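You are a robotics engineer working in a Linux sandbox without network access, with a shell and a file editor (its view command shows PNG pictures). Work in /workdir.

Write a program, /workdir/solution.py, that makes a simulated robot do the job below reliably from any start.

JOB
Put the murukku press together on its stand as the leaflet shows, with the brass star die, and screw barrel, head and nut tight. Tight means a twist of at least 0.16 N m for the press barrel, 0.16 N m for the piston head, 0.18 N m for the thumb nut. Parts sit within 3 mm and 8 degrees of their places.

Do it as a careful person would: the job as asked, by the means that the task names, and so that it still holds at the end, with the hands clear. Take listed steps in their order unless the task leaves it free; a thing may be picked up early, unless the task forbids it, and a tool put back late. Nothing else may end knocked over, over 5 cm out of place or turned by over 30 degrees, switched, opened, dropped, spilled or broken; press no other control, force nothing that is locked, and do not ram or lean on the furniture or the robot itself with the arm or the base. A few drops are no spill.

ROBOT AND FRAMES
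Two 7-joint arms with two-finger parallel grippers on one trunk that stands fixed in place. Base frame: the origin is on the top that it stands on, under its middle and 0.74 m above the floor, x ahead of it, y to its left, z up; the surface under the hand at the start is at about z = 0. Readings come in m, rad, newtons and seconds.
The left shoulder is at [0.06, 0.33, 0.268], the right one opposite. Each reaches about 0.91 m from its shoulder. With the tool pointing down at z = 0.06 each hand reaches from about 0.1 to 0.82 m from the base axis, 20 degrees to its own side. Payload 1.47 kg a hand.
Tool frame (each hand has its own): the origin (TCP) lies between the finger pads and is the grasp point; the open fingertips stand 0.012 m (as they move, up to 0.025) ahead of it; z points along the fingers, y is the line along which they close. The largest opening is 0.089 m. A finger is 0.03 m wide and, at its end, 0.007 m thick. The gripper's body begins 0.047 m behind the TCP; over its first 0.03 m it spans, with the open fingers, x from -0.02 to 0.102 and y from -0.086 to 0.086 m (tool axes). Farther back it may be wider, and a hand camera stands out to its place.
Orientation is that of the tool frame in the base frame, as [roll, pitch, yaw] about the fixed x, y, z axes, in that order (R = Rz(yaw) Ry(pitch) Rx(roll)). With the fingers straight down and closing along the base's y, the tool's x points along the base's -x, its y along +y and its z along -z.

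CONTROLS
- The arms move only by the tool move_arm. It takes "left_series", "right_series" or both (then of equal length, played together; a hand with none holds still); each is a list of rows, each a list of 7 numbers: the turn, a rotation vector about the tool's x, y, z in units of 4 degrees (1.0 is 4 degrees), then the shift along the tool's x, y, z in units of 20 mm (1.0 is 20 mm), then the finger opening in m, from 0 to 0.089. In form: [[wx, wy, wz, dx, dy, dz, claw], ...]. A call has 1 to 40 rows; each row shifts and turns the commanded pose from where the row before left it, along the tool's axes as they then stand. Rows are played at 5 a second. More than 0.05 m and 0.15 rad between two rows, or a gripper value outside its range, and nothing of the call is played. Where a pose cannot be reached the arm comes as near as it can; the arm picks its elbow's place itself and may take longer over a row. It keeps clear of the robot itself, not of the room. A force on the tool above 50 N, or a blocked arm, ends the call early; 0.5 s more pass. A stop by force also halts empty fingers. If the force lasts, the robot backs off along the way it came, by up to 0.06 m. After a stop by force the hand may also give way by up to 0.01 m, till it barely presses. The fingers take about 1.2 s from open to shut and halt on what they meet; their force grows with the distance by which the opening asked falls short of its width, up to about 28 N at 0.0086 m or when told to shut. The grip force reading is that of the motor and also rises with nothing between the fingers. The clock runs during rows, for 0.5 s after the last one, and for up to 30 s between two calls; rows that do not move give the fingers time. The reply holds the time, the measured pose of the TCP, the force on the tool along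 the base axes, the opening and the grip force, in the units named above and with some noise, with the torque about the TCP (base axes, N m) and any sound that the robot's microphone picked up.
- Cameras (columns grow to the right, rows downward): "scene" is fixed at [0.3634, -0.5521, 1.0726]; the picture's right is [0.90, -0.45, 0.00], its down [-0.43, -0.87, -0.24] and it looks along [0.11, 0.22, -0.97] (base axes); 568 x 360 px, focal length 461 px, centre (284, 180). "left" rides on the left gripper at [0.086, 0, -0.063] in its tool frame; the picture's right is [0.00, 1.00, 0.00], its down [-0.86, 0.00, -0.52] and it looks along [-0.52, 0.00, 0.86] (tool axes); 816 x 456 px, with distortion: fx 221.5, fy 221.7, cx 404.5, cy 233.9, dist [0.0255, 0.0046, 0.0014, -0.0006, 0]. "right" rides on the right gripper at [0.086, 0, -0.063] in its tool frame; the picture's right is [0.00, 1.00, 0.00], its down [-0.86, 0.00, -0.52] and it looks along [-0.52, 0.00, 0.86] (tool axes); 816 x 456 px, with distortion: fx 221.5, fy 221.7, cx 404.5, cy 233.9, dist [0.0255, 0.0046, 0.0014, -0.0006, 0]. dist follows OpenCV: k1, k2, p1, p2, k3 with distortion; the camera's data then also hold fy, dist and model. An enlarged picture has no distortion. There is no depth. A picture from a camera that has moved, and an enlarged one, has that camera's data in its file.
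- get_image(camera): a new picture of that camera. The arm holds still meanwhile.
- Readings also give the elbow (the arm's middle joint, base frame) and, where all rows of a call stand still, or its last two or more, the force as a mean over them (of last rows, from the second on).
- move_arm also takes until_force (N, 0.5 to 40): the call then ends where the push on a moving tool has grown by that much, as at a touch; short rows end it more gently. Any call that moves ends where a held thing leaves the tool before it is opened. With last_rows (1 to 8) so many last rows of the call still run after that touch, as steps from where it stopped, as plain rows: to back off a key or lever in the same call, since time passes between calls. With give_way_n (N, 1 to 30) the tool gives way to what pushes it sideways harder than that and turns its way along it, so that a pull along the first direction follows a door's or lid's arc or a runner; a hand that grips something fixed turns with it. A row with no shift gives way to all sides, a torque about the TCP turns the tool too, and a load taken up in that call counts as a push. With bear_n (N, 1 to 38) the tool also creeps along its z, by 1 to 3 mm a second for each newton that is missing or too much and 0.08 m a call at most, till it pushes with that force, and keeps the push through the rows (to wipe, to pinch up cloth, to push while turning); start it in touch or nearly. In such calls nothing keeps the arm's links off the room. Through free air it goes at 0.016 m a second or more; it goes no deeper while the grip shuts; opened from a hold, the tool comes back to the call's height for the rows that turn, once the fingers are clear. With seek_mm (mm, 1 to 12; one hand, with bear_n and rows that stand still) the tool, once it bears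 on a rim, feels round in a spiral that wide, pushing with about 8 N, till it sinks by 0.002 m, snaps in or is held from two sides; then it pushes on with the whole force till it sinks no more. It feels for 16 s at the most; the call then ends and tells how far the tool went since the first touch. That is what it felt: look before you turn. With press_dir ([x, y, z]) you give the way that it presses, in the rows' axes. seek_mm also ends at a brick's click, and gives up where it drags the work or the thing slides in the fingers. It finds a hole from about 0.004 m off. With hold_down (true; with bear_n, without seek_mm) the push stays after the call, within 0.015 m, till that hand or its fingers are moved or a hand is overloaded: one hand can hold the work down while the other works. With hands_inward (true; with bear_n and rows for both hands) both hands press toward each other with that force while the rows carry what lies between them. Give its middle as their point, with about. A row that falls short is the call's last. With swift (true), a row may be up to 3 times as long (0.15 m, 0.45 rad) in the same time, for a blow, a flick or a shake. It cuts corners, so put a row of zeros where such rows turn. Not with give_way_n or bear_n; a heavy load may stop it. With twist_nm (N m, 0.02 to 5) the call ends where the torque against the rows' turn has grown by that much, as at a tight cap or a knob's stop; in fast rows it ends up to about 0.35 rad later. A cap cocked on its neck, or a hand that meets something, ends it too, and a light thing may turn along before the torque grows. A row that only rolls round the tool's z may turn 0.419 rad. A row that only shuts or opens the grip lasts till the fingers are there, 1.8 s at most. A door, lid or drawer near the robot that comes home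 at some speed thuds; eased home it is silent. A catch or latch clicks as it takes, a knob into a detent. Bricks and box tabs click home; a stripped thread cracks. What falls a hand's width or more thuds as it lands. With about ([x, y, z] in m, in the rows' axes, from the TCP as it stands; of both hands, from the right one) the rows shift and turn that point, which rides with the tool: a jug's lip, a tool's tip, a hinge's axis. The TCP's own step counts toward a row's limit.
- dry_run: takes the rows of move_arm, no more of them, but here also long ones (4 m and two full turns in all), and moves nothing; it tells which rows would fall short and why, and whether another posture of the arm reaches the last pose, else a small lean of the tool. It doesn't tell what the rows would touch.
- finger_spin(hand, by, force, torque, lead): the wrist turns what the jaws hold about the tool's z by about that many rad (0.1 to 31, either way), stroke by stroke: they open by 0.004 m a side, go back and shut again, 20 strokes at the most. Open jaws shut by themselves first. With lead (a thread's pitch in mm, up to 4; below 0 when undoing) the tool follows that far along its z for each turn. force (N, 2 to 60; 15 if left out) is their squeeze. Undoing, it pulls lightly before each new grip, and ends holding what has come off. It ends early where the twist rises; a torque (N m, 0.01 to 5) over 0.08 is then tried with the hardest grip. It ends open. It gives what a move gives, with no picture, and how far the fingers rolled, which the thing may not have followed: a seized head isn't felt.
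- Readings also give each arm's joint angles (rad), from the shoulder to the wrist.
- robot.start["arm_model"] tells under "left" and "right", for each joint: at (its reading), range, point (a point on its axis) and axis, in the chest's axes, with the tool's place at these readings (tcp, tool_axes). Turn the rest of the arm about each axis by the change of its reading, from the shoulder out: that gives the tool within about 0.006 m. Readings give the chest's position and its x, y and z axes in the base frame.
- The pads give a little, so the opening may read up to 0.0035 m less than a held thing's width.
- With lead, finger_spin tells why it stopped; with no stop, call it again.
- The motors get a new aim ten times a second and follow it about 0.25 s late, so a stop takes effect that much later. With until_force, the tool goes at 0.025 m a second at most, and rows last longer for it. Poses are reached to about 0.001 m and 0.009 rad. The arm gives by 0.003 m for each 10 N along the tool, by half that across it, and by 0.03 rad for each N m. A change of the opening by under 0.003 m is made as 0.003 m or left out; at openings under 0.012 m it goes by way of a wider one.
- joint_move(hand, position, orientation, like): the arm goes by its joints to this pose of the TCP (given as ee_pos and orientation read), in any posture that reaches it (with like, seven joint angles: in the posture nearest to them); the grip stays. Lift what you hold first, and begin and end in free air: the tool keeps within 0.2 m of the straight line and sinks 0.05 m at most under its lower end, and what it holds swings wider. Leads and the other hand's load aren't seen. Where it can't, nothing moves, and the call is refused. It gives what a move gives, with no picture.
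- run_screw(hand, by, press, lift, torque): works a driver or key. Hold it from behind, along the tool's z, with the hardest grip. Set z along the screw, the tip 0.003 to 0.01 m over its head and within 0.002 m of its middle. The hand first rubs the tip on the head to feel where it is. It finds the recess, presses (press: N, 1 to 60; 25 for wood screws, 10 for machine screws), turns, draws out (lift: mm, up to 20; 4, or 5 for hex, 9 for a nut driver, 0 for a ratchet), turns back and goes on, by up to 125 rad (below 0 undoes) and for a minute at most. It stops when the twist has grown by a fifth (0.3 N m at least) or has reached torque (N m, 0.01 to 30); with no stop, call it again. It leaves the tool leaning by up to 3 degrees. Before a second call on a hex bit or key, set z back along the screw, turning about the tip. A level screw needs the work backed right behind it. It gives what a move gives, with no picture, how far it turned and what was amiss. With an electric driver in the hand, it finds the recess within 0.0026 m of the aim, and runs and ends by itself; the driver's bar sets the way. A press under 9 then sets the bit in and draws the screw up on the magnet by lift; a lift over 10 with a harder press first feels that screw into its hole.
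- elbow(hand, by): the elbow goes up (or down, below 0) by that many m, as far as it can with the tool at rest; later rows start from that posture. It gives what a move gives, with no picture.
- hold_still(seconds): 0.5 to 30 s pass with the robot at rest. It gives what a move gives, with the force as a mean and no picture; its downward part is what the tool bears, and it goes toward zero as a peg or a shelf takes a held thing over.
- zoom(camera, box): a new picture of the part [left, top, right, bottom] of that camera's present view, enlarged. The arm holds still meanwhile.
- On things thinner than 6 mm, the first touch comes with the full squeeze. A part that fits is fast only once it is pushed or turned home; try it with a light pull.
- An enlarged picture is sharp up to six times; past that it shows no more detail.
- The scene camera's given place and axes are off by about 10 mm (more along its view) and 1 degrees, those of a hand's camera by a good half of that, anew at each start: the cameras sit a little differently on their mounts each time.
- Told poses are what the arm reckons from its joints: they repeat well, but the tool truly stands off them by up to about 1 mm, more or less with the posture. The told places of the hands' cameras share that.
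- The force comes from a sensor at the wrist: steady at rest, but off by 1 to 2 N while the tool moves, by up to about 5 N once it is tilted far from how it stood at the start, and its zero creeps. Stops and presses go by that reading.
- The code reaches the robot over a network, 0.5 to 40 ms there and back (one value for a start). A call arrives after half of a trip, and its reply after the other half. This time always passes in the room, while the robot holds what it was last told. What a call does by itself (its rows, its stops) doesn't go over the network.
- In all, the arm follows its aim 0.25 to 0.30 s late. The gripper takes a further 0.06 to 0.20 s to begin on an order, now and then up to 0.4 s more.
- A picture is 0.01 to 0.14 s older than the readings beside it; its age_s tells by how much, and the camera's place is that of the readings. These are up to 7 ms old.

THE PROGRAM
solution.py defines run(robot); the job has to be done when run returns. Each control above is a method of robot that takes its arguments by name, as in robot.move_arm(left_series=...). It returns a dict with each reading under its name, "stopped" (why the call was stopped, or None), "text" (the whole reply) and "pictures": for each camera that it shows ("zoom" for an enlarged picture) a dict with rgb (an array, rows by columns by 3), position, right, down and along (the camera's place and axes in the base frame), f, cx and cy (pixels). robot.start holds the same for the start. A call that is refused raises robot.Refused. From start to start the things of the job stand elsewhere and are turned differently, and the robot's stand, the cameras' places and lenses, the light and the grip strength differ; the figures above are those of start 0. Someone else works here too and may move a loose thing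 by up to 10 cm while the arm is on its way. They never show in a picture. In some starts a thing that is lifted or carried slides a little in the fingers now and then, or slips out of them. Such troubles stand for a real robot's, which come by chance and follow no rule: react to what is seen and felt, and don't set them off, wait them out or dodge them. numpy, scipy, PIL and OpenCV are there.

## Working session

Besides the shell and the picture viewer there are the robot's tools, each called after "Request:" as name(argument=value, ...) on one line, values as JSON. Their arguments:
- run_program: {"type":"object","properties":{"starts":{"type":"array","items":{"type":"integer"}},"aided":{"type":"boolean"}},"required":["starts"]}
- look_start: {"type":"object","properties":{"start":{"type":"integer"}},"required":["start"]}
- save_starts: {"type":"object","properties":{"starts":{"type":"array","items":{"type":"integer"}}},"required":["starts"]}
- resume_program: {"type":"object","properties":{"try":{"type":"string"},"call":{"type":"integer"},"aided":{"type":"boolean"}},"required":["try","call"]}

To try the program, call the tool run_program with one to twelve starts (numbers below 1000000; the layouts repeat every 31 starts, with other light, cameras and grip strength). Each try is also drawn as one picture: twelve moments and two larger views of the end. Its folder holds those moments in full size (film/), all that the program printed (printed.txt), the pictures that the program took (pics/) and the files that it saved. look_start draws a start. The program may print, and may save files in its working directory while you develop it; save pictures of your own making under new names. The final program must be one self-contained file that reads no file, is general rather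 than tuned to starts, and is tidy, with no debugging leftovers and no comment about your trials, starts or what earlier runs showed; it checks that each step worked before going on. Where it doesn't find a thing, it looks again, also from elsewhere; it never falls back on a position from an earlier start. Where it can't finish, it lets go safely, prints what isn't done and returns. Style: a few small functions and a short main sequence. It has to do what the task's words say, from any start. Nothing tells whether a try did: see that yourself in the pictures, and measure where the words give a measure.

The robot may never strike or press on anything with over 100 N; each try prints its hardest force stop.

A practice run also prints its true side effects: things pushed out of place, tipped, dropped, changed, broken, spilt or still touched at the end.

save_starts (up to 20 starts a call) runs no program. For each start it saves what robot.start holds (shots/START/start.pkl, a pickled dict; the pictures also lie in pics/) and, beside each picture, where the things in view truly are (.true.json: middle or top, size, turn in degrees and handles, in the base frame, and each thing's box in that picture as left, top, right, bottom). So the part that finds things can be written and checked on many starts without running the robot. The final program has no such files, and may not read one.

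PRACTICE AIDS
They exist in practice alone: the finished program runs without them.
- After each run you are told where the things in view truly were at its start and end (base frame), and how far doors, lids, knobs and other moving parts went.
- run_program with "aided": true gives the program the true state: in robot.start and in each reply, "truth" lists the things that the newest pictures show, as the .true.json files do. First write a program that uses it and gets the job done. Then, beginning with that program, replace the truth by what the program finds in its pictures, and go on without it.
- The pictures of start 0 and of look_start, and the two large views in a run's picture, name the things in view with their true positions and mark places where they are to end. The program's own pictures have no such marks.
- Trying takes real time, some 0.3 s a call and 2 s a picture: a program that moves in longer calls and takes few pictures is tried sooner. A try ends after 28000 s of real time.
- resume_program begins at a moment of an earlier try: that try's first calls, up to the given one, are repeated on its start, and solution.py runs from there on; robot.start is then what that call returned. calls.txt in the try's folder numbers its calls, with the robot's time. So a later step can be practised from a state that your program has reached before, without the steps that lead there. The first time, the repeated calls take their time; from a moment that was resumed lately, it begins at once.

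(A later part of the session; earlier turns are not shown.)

```bash
cd /workdir && ls dev dev/src && wc -l dev/src/*.py && cat dev/src/a_geom.py dev/src/b_parts.py dev/src/c_view.py
```

```text
dev:
a.png
b.png
base0.py
build.py
ed.py
kin0.py
lg.sh
m0.png
m0.txt
m1.png
m1.txt
m2.png
m3.png
mock.py
mont.py
o.png
pairs_barrel.pkl
pairs_head.pkl
pairs_nut.pkl
pairs_ring.pkl
pairs_stardie.pkl
pairs_washer.pkl
rw.py
sm.sh
spy.py
src
src_v1
src_v2
strips.pkl
t1.py
t10.py
t11.py
t12.py
t13.py
t14.py
t15.py
t16.py
t2.py
t20.py
t21.py
t22.py
t23.py
t24.py
t25.py
t26.py
t27.py
t28.py
t29.py
t3.py
t30.py
t31.py
t4.py
t5.py
t6.py
t7.py
t8.py
t9.py
tab.py
tab.txt
tab2.py
util.py
x0.py
x1.py
x2.py
x3.py
x4.py
x5.py
x6.py

dev/src:
a_geom.py
b_parts.py
c_view.py
d_fit.py
e_arm.py
f_world.py
g_find.py
h_look.py
i_grasp.py
j_build.py
k_main.py
  130 dev/src/a_geom.py
   71 dev/src/b_parts.py
   94 dev/src/c_view.py
  141 dev/src/d_fit.py
  225 dev/src/e_arm.py
  177 dev/src/f_world.py
  185 dev/src/g_find.py
  221 dev/src/h_look.py
  213 dev/src/i_grasp.py
  368 dev/src/j_build.py
   65 dev/src/k_main.py
 1890 total
"""Puts the murukku press together: ring, star die, barrel, piston head, crank, washer, thumb nut."""
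import contextlib
import functools
import heapq
import itertools
import math

import cv2
import numpy as np
from scipy import linalg, ndimage
from scipy.spatial import ConvexHull, cKDTree
from scipy.spatial.transform import Rotation

MM = 0.001
X, Y, Z = np.eye(3)
DOWN = np.diag([-1.0, 1.0, -1.0])


class Trouble(Exception):
    """A step did not work out."""


class NoRoom(Trouble):
    """A hand cannot get to where it is needed."""


# ---------------------------------------------------------------- geometry

def unit(v):
    return np.asarray(v, float) / np.linalg.norm(v)


def turn(vector):
    return cv2.Rodrigues(np.asarray(vector, float))[0]


def turn_vector(matrix):
    return Rotation.from_matrix(matrix).as_rotvec()


def swing(a, b):
    """The shortest turn that takes the direction a to b."""
    axis = np.cross(a, b)
    if np.linalg.norm(axis) < 1e-9:
        return np.eye(3) if np.dot(a, b) > 0 else turn(math.pi * unit(np.cross(a, [0.6, 0.48, 0.64])))
    return turn(unit(axis) * math.atan2(np.linalg.norm(axis), np.dot(a, b)))


def level(angle):
    return np.array([math.cos(angle), math.sin(angle), 0.0])


def bearing(v):
    return math.atan2(v[1], v[0])


def wrap(angle, period=2 * math.pi):
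    return (angle + period / 2) % period - period / 2


def pose(place=(0, 0, 0), axes=np.eye(3)):
    result = np.eye(4)
    result[:3, :3], result[:3, 3] = axes, place
    return result


def inverse(frame):
    return pose(-frame[:3, :3].T @ frame[:3, 3], frame[:3, :3].T)


def apply(frame, points):
    return np.asarray(points) @ frame[:3, :3].T + frame[:3, 3]


def shifted(frame, shift):
    return pose(frame[:3, 3] + shift, frame[:3, :3])


def from_above(place, yaw):
    """A tool pose with the fingers straight down; at yaw 0 they close along y."""
    return pose(place, turn(yaw * Z) @ DOWN)


def tilt_of(frame):
    return math.degrees(math.acos(np.clip(frame[2, 2], -1, 1)))


def gap(a, b):
    return float(np.linalg.norm(a[:3, 3] - b[:3, 3]))


def box(x, y, z):
    return np.array(list(itertools.product(x, y, z)), float)


def lathe(*profile, x=0.0):
    """The corners of a convex body of revolution; the profile is (radius, height) in mm."""
    angles = np.linspace(0, 2 * math.pi, 48, endpoint=False)
    return MM * np.vstack([np.c_[x + r * np.cos(angles), r * np.sin(angles), np.full(48, z)] for r, z in profile])


def in_polygon(points, polygon):
    """How far points lie inside a convex polygon whose corners run counter-clockwise."""
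    edges = np.roll(polygon, -1, 0) - polygon
    inward = np.c_[-edges[:, 1], edges[:, 0]] / (np.linalg.norm(edges, axis=1)[:, None] + 1e-12)
    return (points @ inward.T - (polygon * inward).sum(1)).min(1)


def hull_order(points):
    return cv2.convexHull(points.astype(np.float32), returnPoints=False)[:, 0]


def ramp(value, low, high):
    return np.clip((value - low) / (high - low), 0, 1)


def skin(corners, spacing):
    """Points scattered over the surface of a convex body."""
    faces = corners[ConvexHull(corners).simplices]
    areas = np.linalg.norm(np.cross(faces[:, 1] - faces[:, 0], faces[:, 2] - faces[:, 0]), axis=1) / 2
    chance, count = np.random.default_rng(0), int(areas.sum() / spacing ** 2)
    chosen = faces[chance.choice(len(faces), count, p=areas / areas.sum())]
    return np.vstack([corners, (chance.dirichlet(np.ones(3), count)[..., None] * chosen).sum(1)])


def box_distance(points, boxes):
    """The least distance from any of the points to any of the boxes; below 0 inside."""
    beyond = np.maximum(boxes[:, 0] - points[:, None], points[:, None] - boxes[:, 1])
    distances = np.linalg.norm(np.maximum(beyond, 0), axis=2) + np.minimum(beyond.max(2), 0)
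    return distances.min(initial=1.0)


# ---------------------------------------------------------------- the things

class Thing:
    """Convex pieces, each with its colour, round an upright z axis that starts at the foot.

    A waist is a round stretch to take it by: its x, its z, its width, and how far the fingertips go past it, in mm.
    The rests are the angles about x, in degrees, at which it can lie. A two-way thing is the same upside down.
    """

    def __init__(self, name, pieces, waists=(), rests=(0,), hole=(), two_way=False, spacing=3.5 * MM):
        self.name, self.pieces, self.waists, self.rests = name, pieces, MM * np.array(waists), rests
        self.hole, self.two_way = hole, two_way
        self.colours = [colour for colour in ("brass", "wood") if colour in dict(pieces)] or [pieces[0][0]]
        self.corners = np.vstack([points for _, points in pieces])
        self.skin = np.vstack([skin(points, spacing) for _, points in pieces])
        self.middle = (self.corners.min(0) + self.corners.max(0)) / 2
        self.radius = np.linalg.norm(self.corners - self.middle, axis=1).max()
        self.height = self.corners[:, 2].max()
        self.thin, self.tall = self.height < 5 * MM, self.height > 0.05
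        self.pose, self.lost_at, self.mirages, self.turns = None, None, [], 0.0

    @property
    def centre(self):
        return apply(self.pose, self.middle)

    @property
    def top(self):
        return apply(self.pose, self.corners)[:, 2].max()

    def flipped(self):
        return self.pose @ pose(self.height * Z, turn(math.pi * X))

    def like_poses(self):
        return [self.pose, self.flipped()] if self.two_way else [self.pose]

    def lose(self):
        self.lost_at, self.pose = self.centre, None


def make_things():
    disc = lathe((24.5, 0), (24.5, 2.4))
    lever = MM * np.vstack([box([0], (-7, 7), (0.5, 4.2)), box([66], (-8.5, 8.5), (0.5, 4.2))])
    things = [
        Thing("stand", [("wood", lathe((58, 16), (58, 19.6), (57.3, 21.3), (55.6, 22))),
                        ("shade", lathe((58, 0), (58, 16)))]),
        Thing("barrel", [("brass", lathe((24.5, 0), (24.5, 95)))], [(0, z, 50, 9) for z in (78, 47, 17)], (0, 90)),
        Thing("ring", [("brass", lathe((29, 0), (29, 16)))], [(0, 11, 58, 4)], (0, 90, 180),
              [lathe((18, 0)), lathe((18, 3)), lathe((25.5, 16))]),
        Thing("head", [("brass", lathe((20, 0), (21.8, 2), (21.8, 6))), ("brass", lathe((8, 6), (8, 13))),
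                       ("steel", lathe((6, 13), (6, 102))), ("brass", lathe((29, 71.5), (29, 87))),
                       ("brass", lathe((10, 87), (9, 97))), ("steel", lathe((8, 102), (8, 107))),
                       ("steel", MM * box((-4, 4), (-4, 4), (107, 118))), ("steel", lathe((3, 118), (3, 131)))],
              [(0, 79.5, 58, 8)], (0, 84, 120)),
        Thing("star die", [("brass", disc)], [(0, 1.2, 49, 4.7)], two_way=True),
        Thing("crank", [("brass", lathe((10.5, 0), (10.5, 12))), ("brass", lever),
                        ("wood", lathe((8, 4.2), (10, 30), (9.5, 40), (7, 46), x=63))],
              [(0, 7.5, 21, 5), (63, 31, 20, 9)], (0, 35, -35, 90, -90)),
        Thing("nut", [("brass", lathe((8, 0), (8, 4.5))), ("brass", lathe((14, 4.5), (14, 14)))],
              [(0, 9.5, 28, 5)], (0, 50, 90, 180)),
        Thing("copper die", [("wood", disc)]),
        Thing("steel die", [("steel", disc)]),
        Thing("washer", [("steel", lathe((11, 0), (11, 3)))], [(0, 1.5, 22, 4.5)], two_way=True),
    ]
    return {thing.name: thing for thing in things}


LEVELS = (0.0, 0.012, 0.021)
BOARDS = [MM * box((-half, half), (-100, 100), (0, 12)) for half in (125, 110)]
LEAFLET = MM * np.vstack([box((-210, 210), (-97, 97), [0]), box((-210, 210), (43, 97), [265])])

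# ---------------------------------------------------------------- pictures

def logs(rgb):
    return np.log(cv2.GaussianBlur(rgb.astype(np.float32), (0, 0), 0.8) + 6)


class Eye:
    """What is learnt about a camera: its mounting error, and the tint that the bluish table has in it."""

    def __init__(self, picture):
        self.error, self.calibrated = np.eye(4), False
        pixels = logs(picture["rgb"]).reshape(-1, 3)
        lit = pixels[pixels[:, 1] > np.percentile(pixels[:, 1], 70) - 0.5]
        warmth = lit[:, 0] - lit[:, 2]
        self.tint = np.median((lit - lit[:, 1:2])[warmth < np.percentile(warmth, 30)], 0)


class View:
    """An undistorted picture with its camera, sorted by colours."""

    def __init__(self, picture, eye, hiding=()):
        axes = Rotation.from_matrix(np.c_[picture["right"], picture["down"], picture["along"]]).as_matrix()
        self.told, self.eye = pose(picture["position"], axes), eye
        self.f, self.middle = picture["f"], np.array([picture["cx"], picture["cy"]]) - 0.5
        rgb = np.ascontiguousarray(picture["rgb"])
        self.seen = np.ones(rgb.shape[:2], np.uint8)
        if "dist" in picture:
            lens = np.array([[self.f, 0, self.middle[0]], [0, picture["fy"], self.middle[1]], [0, 0, 1]])
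            plain = np.array([[self.f, 0, self.middle[0]], [0, self.f, self.middle[1]], [0, 0, 1]])
            rgb, white = (cv2.undistort(image, lens, np.array(picture["dist"]), None, plain)
                          for image in (rgb, 255 * self.seen))
            self.seen = (white == 255).astype(np.uint8)
        self.rgb, self.maps = rgb, {}
        self.seen[[0, -1]] = self.seen[:, [0, -1]] = 0
        for corners in hiding:
            self.paint(self.seen, corners, 0)

    @property
    def camera(self):
        return self.told @ self.eye.error

    def project(self, points):
        local = apply(inverse(self.camera), points)
        depth = np.maximum(local[..., 2], 0.004)
        return self.middle + self.f * local[..., :2] / depth[..., None], depth

    def paint(self, image, corners, value):
        pixels = np.clip(self.project(corners)[0], -2e4, 2e4)
        cv2.fillConvexPoly(image, np.int32(np.round(pixels[hull_order(pixels)])), value)

    def likeness(self, name):
        """For each pixel how much it looks like that stuff, from 0 to 1; steel is grey on a plain ground."""
        plain = logs(self.rgb)
        r, g, b = np.moveaxis(plain - self.eye.tint, -1, 0)
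        light = g - np.percentile(g, 70)
        if name == "brass":
            glare = ramp(np.exp(plain[..., :2].min(-1)), 238, 254)
            return np.maximum(ramp(g - b, 0.2, 0.5) * ramp(2 * g - r - b, 0.02, 0.22), glare)
        if name == "wood":
            return ramp(r - g, 0.18, 0.43) * ramp(r + b - 2 * g, -0.25, -0.05)
        if name == "table":
            return ramp(b - r, -0.2, -0.08) * ramp(light, -0.9, -0.5)
        if name == "paper":
            return ramp(r - b, 0.08, 0.2) * ramp(b - r, -0.6, -0.45) * ramp(light, -0.7, -0.3)
        if name == "board":
            return ramp(-light, 0.3, 0.7) * ramp(b - r, -0.5, -0.3)
        across = 0.12 * self.f * max(0.3, -self.camera[2, 2]) / self.camera[2, 3]
        small = cv2.medianBlur(self.rgb[::4, ::4].copy(), int(np.clip(across // 8 * 2 + 1, 5, 199)))
        rise = plain - logs(cv2.resize(small, self.rgb.shape[1::-1]))
        stands_out = np.maximum(rise[..., 1], 0) + 3 * np.maximum(rise[..., 0] - rise[..., 2], 0)
        return ramp(stands_out, 0.15, 0.65) * ramp(b - r, -0.65, -0.45)

    def colour(self, name):
        """The likeness, with NaN where the view is blocked and along the picture's border."""
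        if name not in self.maps:
            self.maps[name] = np.where(self.seen, self.likeness(name), np.nan).astype(np.float32)
        return self.maps[name]

    def sample(self, name, pixels):
        return ndimage.map_coordinates(self.colour(name), np.moveaxis(pixels[..., ::-1], -1, 0), order=1, cval=np.nan)

    def covers(self, point):
        pixel, depth = self.project(point)
        return depth > 0.03 and (0 < pixel).all() and (pixel < self.seen.shape[::-1]).all()

    def shows(self, name, points):
        """The likeness at the nearest pixel to each point."""
        local = points.astype(np.float32) @ np.float32(self.camera[:3, :3]) - np.float32(self.camera[:3, 3] @ self.camera[:3, :3])
        scale = self.f / np.maximum(local[..., 2], 1e-4)
        image = self.colour(name)
        u, v = (np.clip(local[..., axis] * scale + np.float32(self.middle[axis] + 0.5), 0, size - 1).astype(np.intp)
                for axis, size in enumerate(image.shape[::-1]))
        return image[v, u]
```

```bash
cd /workdir && cat dev/src/d_fit.py dev/src/e_arm.py
```

```text
# ---------------------------------------------------------------- fitting outlines to pictures

def trace(view, corners, spacing):
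    """Points along the outline of a convex piece: in space, in the picture, their outward normals, the polygon."""
    pixels, depth = view.project(corners)
    order = hull_order(pixels)
    polygon, ahead = pixels[order], np.roll(order, -1)
    edges = pixels[ahead] - polygon
    lengths = np.linalg.norm(edges, axis=1) + 1e-9
    ends = np.cumsum(lengths)
    count = int(np.clip(ends[-1] * depth.mean() / view.f / spacing, 12, 150))
    along = (np.arange(count) + 0.5) * ends[-1] / count
    edge = np.searchsorted(ends, along)
    share = (1 - (ends[edge] - along) / lengths[edge])[:, None]
    points = corners[order[edge]] * (1 - share) + corners[ahead[edge]] * share
    normals = np.c_[edges[edge, 1], -edges[edge, 0]] / lengths[edge, None]
    return points, view.project(points)[0], normals, polygon


def outline(view, thing, frame, others=()):
    """The visible outline of a thing, piece by piece: colour, points, pixels, normals."""
    traced = [(colour, *trace(view, apply(frame, corners), 1.5 * MM)) for colour, corners in thing.pieces]
    margin = 1.0 * MM * view.f / view.project(frame[:3, 3])[1]
    covers = [polygon for *_, polygon in traced] + list(others)
    result = []
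    for index, (colour, points, pixels, normals, _) in enumerate(traced):
        if colour in thing.colours:
            free = np.ones(len(points), bool)
            for other, polygon in enumerate(covers):
                if other != index:
                    free &= in_polygon(pixels, polygon) < -margin
            result.append((colour, points[free], pixels[free], normals[free]))
    rims = [trace(view, apply(frame, corners), 1.5 * MM) for corners in thing.hole]
    for points, pixels, normals, own in rims:
        free = np.ones(len(points), bool)
        for *_, polygon in rims:
            free &= (polygon is own) | (in_polygon(pixels, polygon) > 0)
        for polygon in others:
            free &= in_polygon(pixels, polygon) < -margin
        result.append((thing.pieces[0][0], points[free], pixels[free], -normals[free]))
    return [piece for piece in result if len(piece[1])]


def find_edges(view, colour, pixels, normals, reach):
    """Where along each normal the colour ends, in pixels, and how clearly; NaN where that is hidden."""
    step = max(0.6, reach / 8)
    offsets = step * np.arange(-11, 12)
    profile = view.sample(colour, pixels[:, None] + offsets[:, None] * normals[:, None])
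    hidden = np.isnan(profile[:, 8:15]).any(1)
    drop = np.nan_to_num(profile[:, :-1] - profile[:, 1:])
    where = (offsets[1:] + offsets[:-1]) / 2
    window = np.ones(5)
    strength = ndimage.convolve1d(drop, window, mode="constant")
    best = np.argmax(strength * np.exp(-0.5 * (where / (8 * step)) ** 2), 1)
    near = np.maximum(drop, 0) * (np.abs(np.arange(len(where)) - best[:, None]) <= 3)
    found = (near * where).sum(1) / (near.sum(1) + 1e-6)
    return found, np.where(hidden, np.nan, np.clip(strength[np.arange(len(best)), best], 0, 1))


def edge_terms(view, thing, frame, others, reach):
    """Misses of the outline in m, their clearness, and their slopes for the thing's and the camera's motion."""
    camera, terms = view.camera, []
    for colour, points, pixels, normals in outline(view, thing, frame, others):
        local = apply(inverse(camera), points)
        scale = np.maximum(local[:, 2], 0.004) / view.f
        miss, clear = find_edges(view, colour, pixels, normals, reach / scale.mean())
        slope = np.c_[normals, -(normals * (pixels - view.middle) / view.f).sum(1)]
        world = slope @ camera[:3, :3].T
        terms.append(np.c_[miss * scale, clear, scale, world, np.cross(points - frame[:3, 3], world),
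                           -slope, -np.cross(local, slope)])
    terms = np.vstack(terms) if terms else np.zeros((0, 15))
    return terms[~np.isnan(terms[:, 1])]


def silhouettes(view, things):
    polygons = []
    for thing in things:
        for _, corners in thing.pieces:
            pixels = view.project(apply(thing.pose, corners))[0]
            polygons.append(pixels[hull_order(pixels)])
    return polygons


def nudge(frame, step):
    return pose(frame[:3, 3] + step[:3], turn(step[3:]) @ frame[:3, :3])


LOOSE = np.array([0.02, 0.02, 0.02, 0.5, 0.5, 0.5])
RESTING = np.array([0.02, 0.02, 1e-6, 1e-5, 1e-5, 0.5])
GRIPPED = np.array([0.005, 0.002, 0.005, 0.01, 0.15, 0.01])
COARSE_TO_FINE = MM * np.array([10, 8, 5, 3, 2, 1.5, 1.5])
DRIFT = 2 * MM


def solve_step(terms, slopes, reach, prior, moved):
    """A robust least-squares step that shrinks the misses, held back by the prior's spreads."""
    miss, clear, pixel = terms[:, 0], terms[:, 1], terms[:, 2]
    spread, step = np.maximum(reach / 3, pixel), np.zeros(len(prior))
    for _ in range(3):
        weight = clear ** 2 / (spread ** 2 + (miss - slopes @ step) ** 2) / 10
        step = np.linalg.solve(slopes.T * weight @ slopes + np.diag(prior ** -2.0),
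                               slopes.T @ (weight * miss) - moved / prior ** 2)
    return step, float(np.mean((clear > 0.35) & (np.abs(miss - slopes @ step) < 1.0 * MM + pixel)))


def change(start, frame):
    return np.r_[frame[:3, 3] - start[:3, 3], turn_vector(frame[:3, :3] @ start[:3, :3].T)]


def fit(thing, start, views, freedom=LOOSE, reaches=COARSE_TO_FINE, others=(), axes=np.eye(3)):
    """The pose near start at which the thing's outline matches the pictures, and the share of it that does.

    The freedom tells how far it may shift along the axes and turn about them. Each picture may be a little off.
    The share is NaN if too little of the outline is in sight.
    """
    frame, match, basis, drifts = start, 0.0, np.kron(np.eye(2), axes), np.zeros((len(views), 3))
    covers, prior = [silhouettes(view, others) for view in views], np.r_[freedom, np.full(drifts.size, DRIFT / 2)]
    for reach in reaches:
        shares = [edge_terms(view, thing, shifted(frame, drift), cover, reach)
                  for view, drift, cover in zip(views, drifts, covers)]
        if sum(map(len, shares)) < 24:
            return frame, math.nan
        terms, own = np.vstack(shares), linalg.block_diag(*(share[:, 3:6] for share in shares))
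        moved = np.r_[change(start, frame) @ basis, drifts.ravel()]
        step, match = solve_step(terms, np.c_[terms[:, 3:9] @ basis, own], reach, prior, moved)
        frame, drifts = nudge(frame, basis @ step[:6]), drifts + step[6:].reshape(-1, 3)
    return frame, match * (1 - 0.6 * ramp(np.linalg.norm(drifts, axis=1).mean(), 0.7 * DRIFT, 2 * DRIFT))


def fit_mounting(eye, stand, views, others):
    """Learns a camera's mounting error, and the stand's place, from pictures of the stand from many sides."""
    start, match = stand.pose, 0.0
    prior = np.r_[RESTING, [0.008] * 3, [0.015] * 3]
    for reach in np.r_[0.02, 0.02, COARSE_TO_FINE]:
        terms = np.vstack([edge_terms(view, stand, stand.pose, silhouettes(view, others), reach) for view in views])
        moved = np.r_[change(start, stand.pose), change(np.eye(4), eye.error)]
        step, match = solve_step(terms, terms[:, 3:], reach, prior, moved)
        stand.pose = nudge(stand.pose, step[:6])
        eye.error = eye.error @ pose(step[6:9], turn(step[9:]))
    return match


# ---------------------------------------------------------------- the arms

OPEN, SHUT = 0.089, 0.0
JOINT_MARGINS = np.array([0.3, 0.3, 0.3, 0.1, 0.3, 0.3, 0.3])


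def finger_tip(width):
    """How far the fingertips stand ahead of the TCP at this opening."""
    return math.sqrt(0.055 ** 2 - (width / 2 - 0.009) ** 2) - 0.0298


@functools.cache
def gripper_boxes(width):
    """The gripper at this opening as boxes in the tool frame: lowest and highest corners."""
    half, tip = width / 2, finger_tip(width)
    finger = [((-0.015, half, tip - 0.015), (0.015, half + 0.0075, tip)),
              ((-0.016, half, tip - 0.040), (0.016, half + 0.014, tip - 0.015)),
              ((-0.016, half, tip - 0.062), (0.016, half + 0.036, tip - 0.036))]
    mirrored = [((low[0], -high[1], low[2]), (high[0], -low[1], high[2])) for low, high in finger]
    body = [((-0.020, -half - 0.042, -0.095), (0.020, half + 0.042, -0.047)),
            ((-0.030, -0.058, -0.100), (0.030, 0.058, -0.060)),
            ((-0.042, -0.062, -0.170), (0.042, 0.062, -0.090)),
            ((0.068, -0.018, -0.100), (0.110, 0.018, -0.047)),
            ((0.035, -0.012, -0.135), (0.080, 0.012, -0.070)),
            ((-0.058, -0.022, -0.180), (-0.030, 0.022, -0.068)),
            ((-0.046, -0.046, -0.310), (0.046, 0.046, -0.170))]
    return np.array(finger + mirrored + body)


@functools.cache
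def gripper_corners(width):
    return [box(*limits.T) for limits in gripper_boxes(width)]


class Chain:
    """The joints of one arm. Its methods take many postures or poses at once."""

    def __init__(self, model, chest):
        self.zero, self.limits = np.array(model["at"]), np.array(model["range"])
        self.pivots = apply(chest, model["point"])
        self.axes = np.array([chest[:3, :3] @ unit(axis) for axis in model["axis"]])
        self.tool = chest @ pose(model["tcp"], Rotation.from_matrix(np.transpose(model["tool_axes"])).as_matrix())
        self.shoulder = self.pivots[0]

    def forward(self, joints):
        """The tool's poses, and the places and axes of the joints."""
        frames, pivots, axes = np.tile(np.eye(4), (len(joints), 1, 1)), [], []
        for pivot, axis, angles in zip(self.pivots, self.axes, (joints - self.zero).T):
            pivots.append(frames[:, :3, :3] @ pivot + frames[:, :3, 3])
            axes.append(frames[:, :3, :3] @ axis)
            step = np.tile(np.eye(4), (len(joints), 1, 1))
            step[:, :3, :3] = Rotation.from_rotvec(angles[:, None] * axis).as_matrix()
            step[:, :3, 3] = pivot - step[:, :3, :3] @ pivot
            frames = frames @ step
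        return frames @ self.tool, np.stack(pivots, 1), np.stack(axes, 1)

    def solve(self, goals):
        """The postures with the elbow up that reach these poses, and how far each keeps from the arm's limits."""
        joints = np.tile([0.0, 0.3, 0.0, 1.3, 0.0, 1.0, 0.0], (len(goals), 1))
        wrists = goals[:, :3, 3] - 0.27 * goals[:, :3, 2] - self.shoulder
        ahead = bearing(self.forward(joints[:1])[0][0, :3, 3] - self.shoulder)
        joints[:, 0] = np.sign(self.axes[0, 2]) * wrap(np.arctan2(wrists[:, 1], wrists[:, 0]) - ahead)
        frames, _, axes = self.forward(joints)
        twist = Rotation.from_matrix(goals[:, :3, :3] @ frames[:, :3, :3].transpose(0, 2, 1)).as_quat()
        joints[:, 6] = wrap(2 * np.arctan2((twist[:, :3] * axes[:, 6]).sum(1), twist[:, 3]))
        for _ in range(25):
            frames, pivots, axes = self.forward(joints)
            turns = Rotation.from_matrix(goals[:, :3, :3] @ frames[:, :3, :3].transpose(0, 2, 1)).as_rotvec()
            miss = np.c_[goals[:, :3, 3] - frames[:, :3, 3], 0.2 * turns]
            slopes = np.concatenate([np.cross(axes, frames[:, None, :3, 3] - pivots), 0.2 * axes], 2)
            weighted = slopes * np.array([1, 1, 0.2, 1, 0.5, 1, 1])[:, None]
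            damped = slopes.transpose(0, 2, 1) @ weighted + 2e-4 * np.eye(6)
            step = (weighted @ np.linalg.solve(damped, miss[..., None]))[..., 0]
            joints += step / np.maximum(1, np.abs(step).max(1) / 0.4)[:, None]
        joints[:, 6] = wrap(joints[:, 6])
        room = (np.minimum(joints - self.limits[:, 0], self.limits[:, 1] - joints) - JOINT_MARGINS).min(1)
        room = np.minimum(room, 20 * (0.635 - np.linalg.norm(pivots[:, 5] - self.shoulder, axis=1)))
        return joints, np.where(np.linalg.norm(miss, axis=1) < 1 * MM, room, -1.0)

    def bodies(self, goals):
        """For each tool pose, points along the upper arm, the forearm and the wrist, and the room left to the joints."""
        goals = np.array(goals)
        joints, room = self.solve(goals)
        pivots, hands = self.forward(joints)[1], goals[:, :3, 3] - 0.05 * goals[:, :3, 2]
        links = ((pivots[:, 1], pivots[:, 3]), (pivots[:, 3], pivots[:, 5]), (hands - 0.25 * goals[:, :3, 2], hands))
        return np.concatenate([np.linspace(*ends, 6, axis=1) for ends in links], 1), room


class Arm:
    """One arm with its gripper and camera. It tracks the commanded pose (aim), to which the rows add.

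    Its posts are where it may wait while the other arm works; its load is the thing that it carries.
    """

    def __init__(self, robot, side):
        self.robot, self.side, self.lens = robot, side, robot.start["pictures"][side]
        chest = pose(robot.start["chest position"], np.transpose(robot.start["chest axes"]))
        self.chain = Chain(robot.start["arm_model"][side], chest)
        self.read(robot.start)
        self.aim, self.claw, self.eye = self.pose, OPEN, Eye(self.lens)
        self.mount = inverse(self.pose) @ View(self.lens, self.eye).told
        self.load = self.grasp = None
        self.outward = bearing(self.pose[:3, 3] - self.chain.shoulder)
        self.posts, self.steadying = [], False

    def drawn_in(self, angle):
        """A pose high up and near the shoulder, this far round from where the hand stood at first."""
        place = self.chain.shoulder * (1, 1, 0) + 0.25 * level(self.outward + angle) + 0.55 * Z
        return from_above(place, self.outward + angle + math.pi)

    @property
    def waiting(self):
        return any(gap(self.pose, post) < 0.02 for post in self.posts)

    def read(self, reply):
        reading = {key[len(self.side) + 1:]: value for key, value in reply.items() if key.startswith(self.side)}
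        self.pose = pose(reading["ee_pos"], Rotation.from_euler("xyz", reading["orientation"]).as_matrix())
        self.joints, self.width = np.array(reading["joint angles"]), reading["gripper_width"]
        self.force = np.linalg.norm(reading["ft_force"])
        return reply

    def rows(self, goals, stride=0.04, angle=0.13):
        rows, frame = [], self.aim
        for goal in goals:
            shift, spin = goal[:3, 3] - frame[:3, 3], turn_vector(frame[:3, :3].T @ goal[:3, :3])
            count = max(1, math.ceil(max(np.linalg.norm(shift) / stride, np.linalg.norm(spin) / angle)))
            for index in range(count):
                axes = frame[:3, :3] @ turn(spin * index / count)
                row = [*np.degrees(spin / count) / 4, *axes.T @ shift / count / 0.02, self.claw]
                rows.append([float(number) for number in row])
            frame = goal
        return rows

    def play(self, rows, **options):
        try:
            return self.read(self.robot.move_arm(**{self.side + "_series": rows}, **options))
        except self.robot.Refused as refusal:
            raise Trouble(f"the {self.side} arm refuses: {refusal}") from refusal

    def off(self, frame):
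        """How far the tool is from a pose, counting a radian as 0.1 m."""
        miss = change(self.pose, frame)
        return np.linalg.norm(miss[:3]) + 0.1 * np.linalg.norm(miss[3:])

    def move(self, *goals, stride=0.04, **options):
        """Goes through the poses; tells why it was stopped, if it was."""
        rows = self.rows(goals, stride)
        for first in range(0, len(rows), 40):
            stopped = self.play(rows[first:first + 40], **options)["stopped"]
            if stopped:
                self.aim = self.pose
                return stopped
        self.aim = goals[-1] if self.off(goals[-1]) < 3 * MM else self.pose
        return None

    def go(self, *goals, stride=0.04):
        """Goes through free air, and makes sure that it has arrived."""
        for _ in range(3):
            stopped = self.move(*goals, stride=stride)
            if stopped:
                raise Trouble(f"the {self.side} arm was stopped: {stopped}")
            miss = self.off(goals[-1])
            if miss < 2 * MM:
                return
            self.aim, goals = self.pose, goals[-1:]
            if self.force > 9:
                raise Trouble(f"the {self.side} arm has met something")
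            if miss > 0.04:
                break
        if miss > 4 * MM:
            raise Trouble(f"the {self.side} arm fell short")

    def can_go(self, goals):
        rows = self.rows(goals, stride=0.3, angle=1.0)
        return "would fall short" not in self.robot.dry_run(**{self.side + "_series": rows})["text"]

    def roll(self, angle, step=0.41, wait=0, **options):
        """Turns about the tool's z, clockwise as seen from behind; tells whether a twist has stopped it."""
        count = math.ceil(abs(angle) / step)
        still = [0.0] * 6 + [self.claw]
        turning = [0.0, 0.0, math.degrees(angle / max(count, 1)) / 4, 0.0, 0.0, 0.0, self.claw]
        stopped = self.play(([still] * wait + [turning] * count)[:40], **options)["stopped"]
        self.aim = self.pose if options or stopped else self.aim @ pose(axes=turn(angle * Z))
        if stopped and "torque" not in stopped:
            raise Trouble(f"the {self.side} hand was stopped: {stopped}")
        return bool(stopped)

    def grip(self, claw):
        self.claw = float(np.clip(claw, SHUT, OPEN))
        self.play(self.rows([self.aim]))

    def shut_on(self, width):
        """Shuts the fingers; tells whether they hold something of this width."""
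        self.grip(SHUT)
        return self.holds(width)

    def holds(self, width):
        return -4.5 * MM < self.width - width < 2 * MM

    def feel(self, goal, force=4.0, stride=MM):
        """Creeps toward a pose; tells whether it has touched something."""
        stopped = self.move(goal, stride=stride, until_force=force)
        if stopped and "left the tool" in stopped:
            raise Trouble(f"the {self.side} hand has lost its load")
        return bool(stopped)

    def own_parts(self):
        return [apply(self.pose, 1.03 * corners) for corners in gripper_corners(self.width)[:7]]

    def look(self):
        return View(self.robot.get_image(camera=self.side)["pictures"][self.side], self.eye, self.own_parts())

    def zoom(self, place, radius, between_fingers=False):
        """An enlarged view of the ball of this radius round a place."""
        height, width = self.lens["rgb"].shape[:2]
        local = apply(inverse(self.pose @ self.mount @ self.eye.error), place)
        middle = np.array([self.lens["cx"], self.lens["cy"]]) + self.lens["f"] * local[:2] / local[2]
        half = np.clip(self.lens["f"] * radius * np.linalg.norm(local) / local[2] ** 2, height / 12, height / 2)
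        half = half * np.array([width / height, 1])
        middle = np.clip(middle, half, (width, height) - half)
        corners = [int(number) for number in (*(middle - half), *(middle + half))]
        picture = self.robot.zoom(camera=self.side, box=corners)["pictures"]["zoom"]
        return View(picture, self.eye, () if between_fingers else self.own_parts())
```

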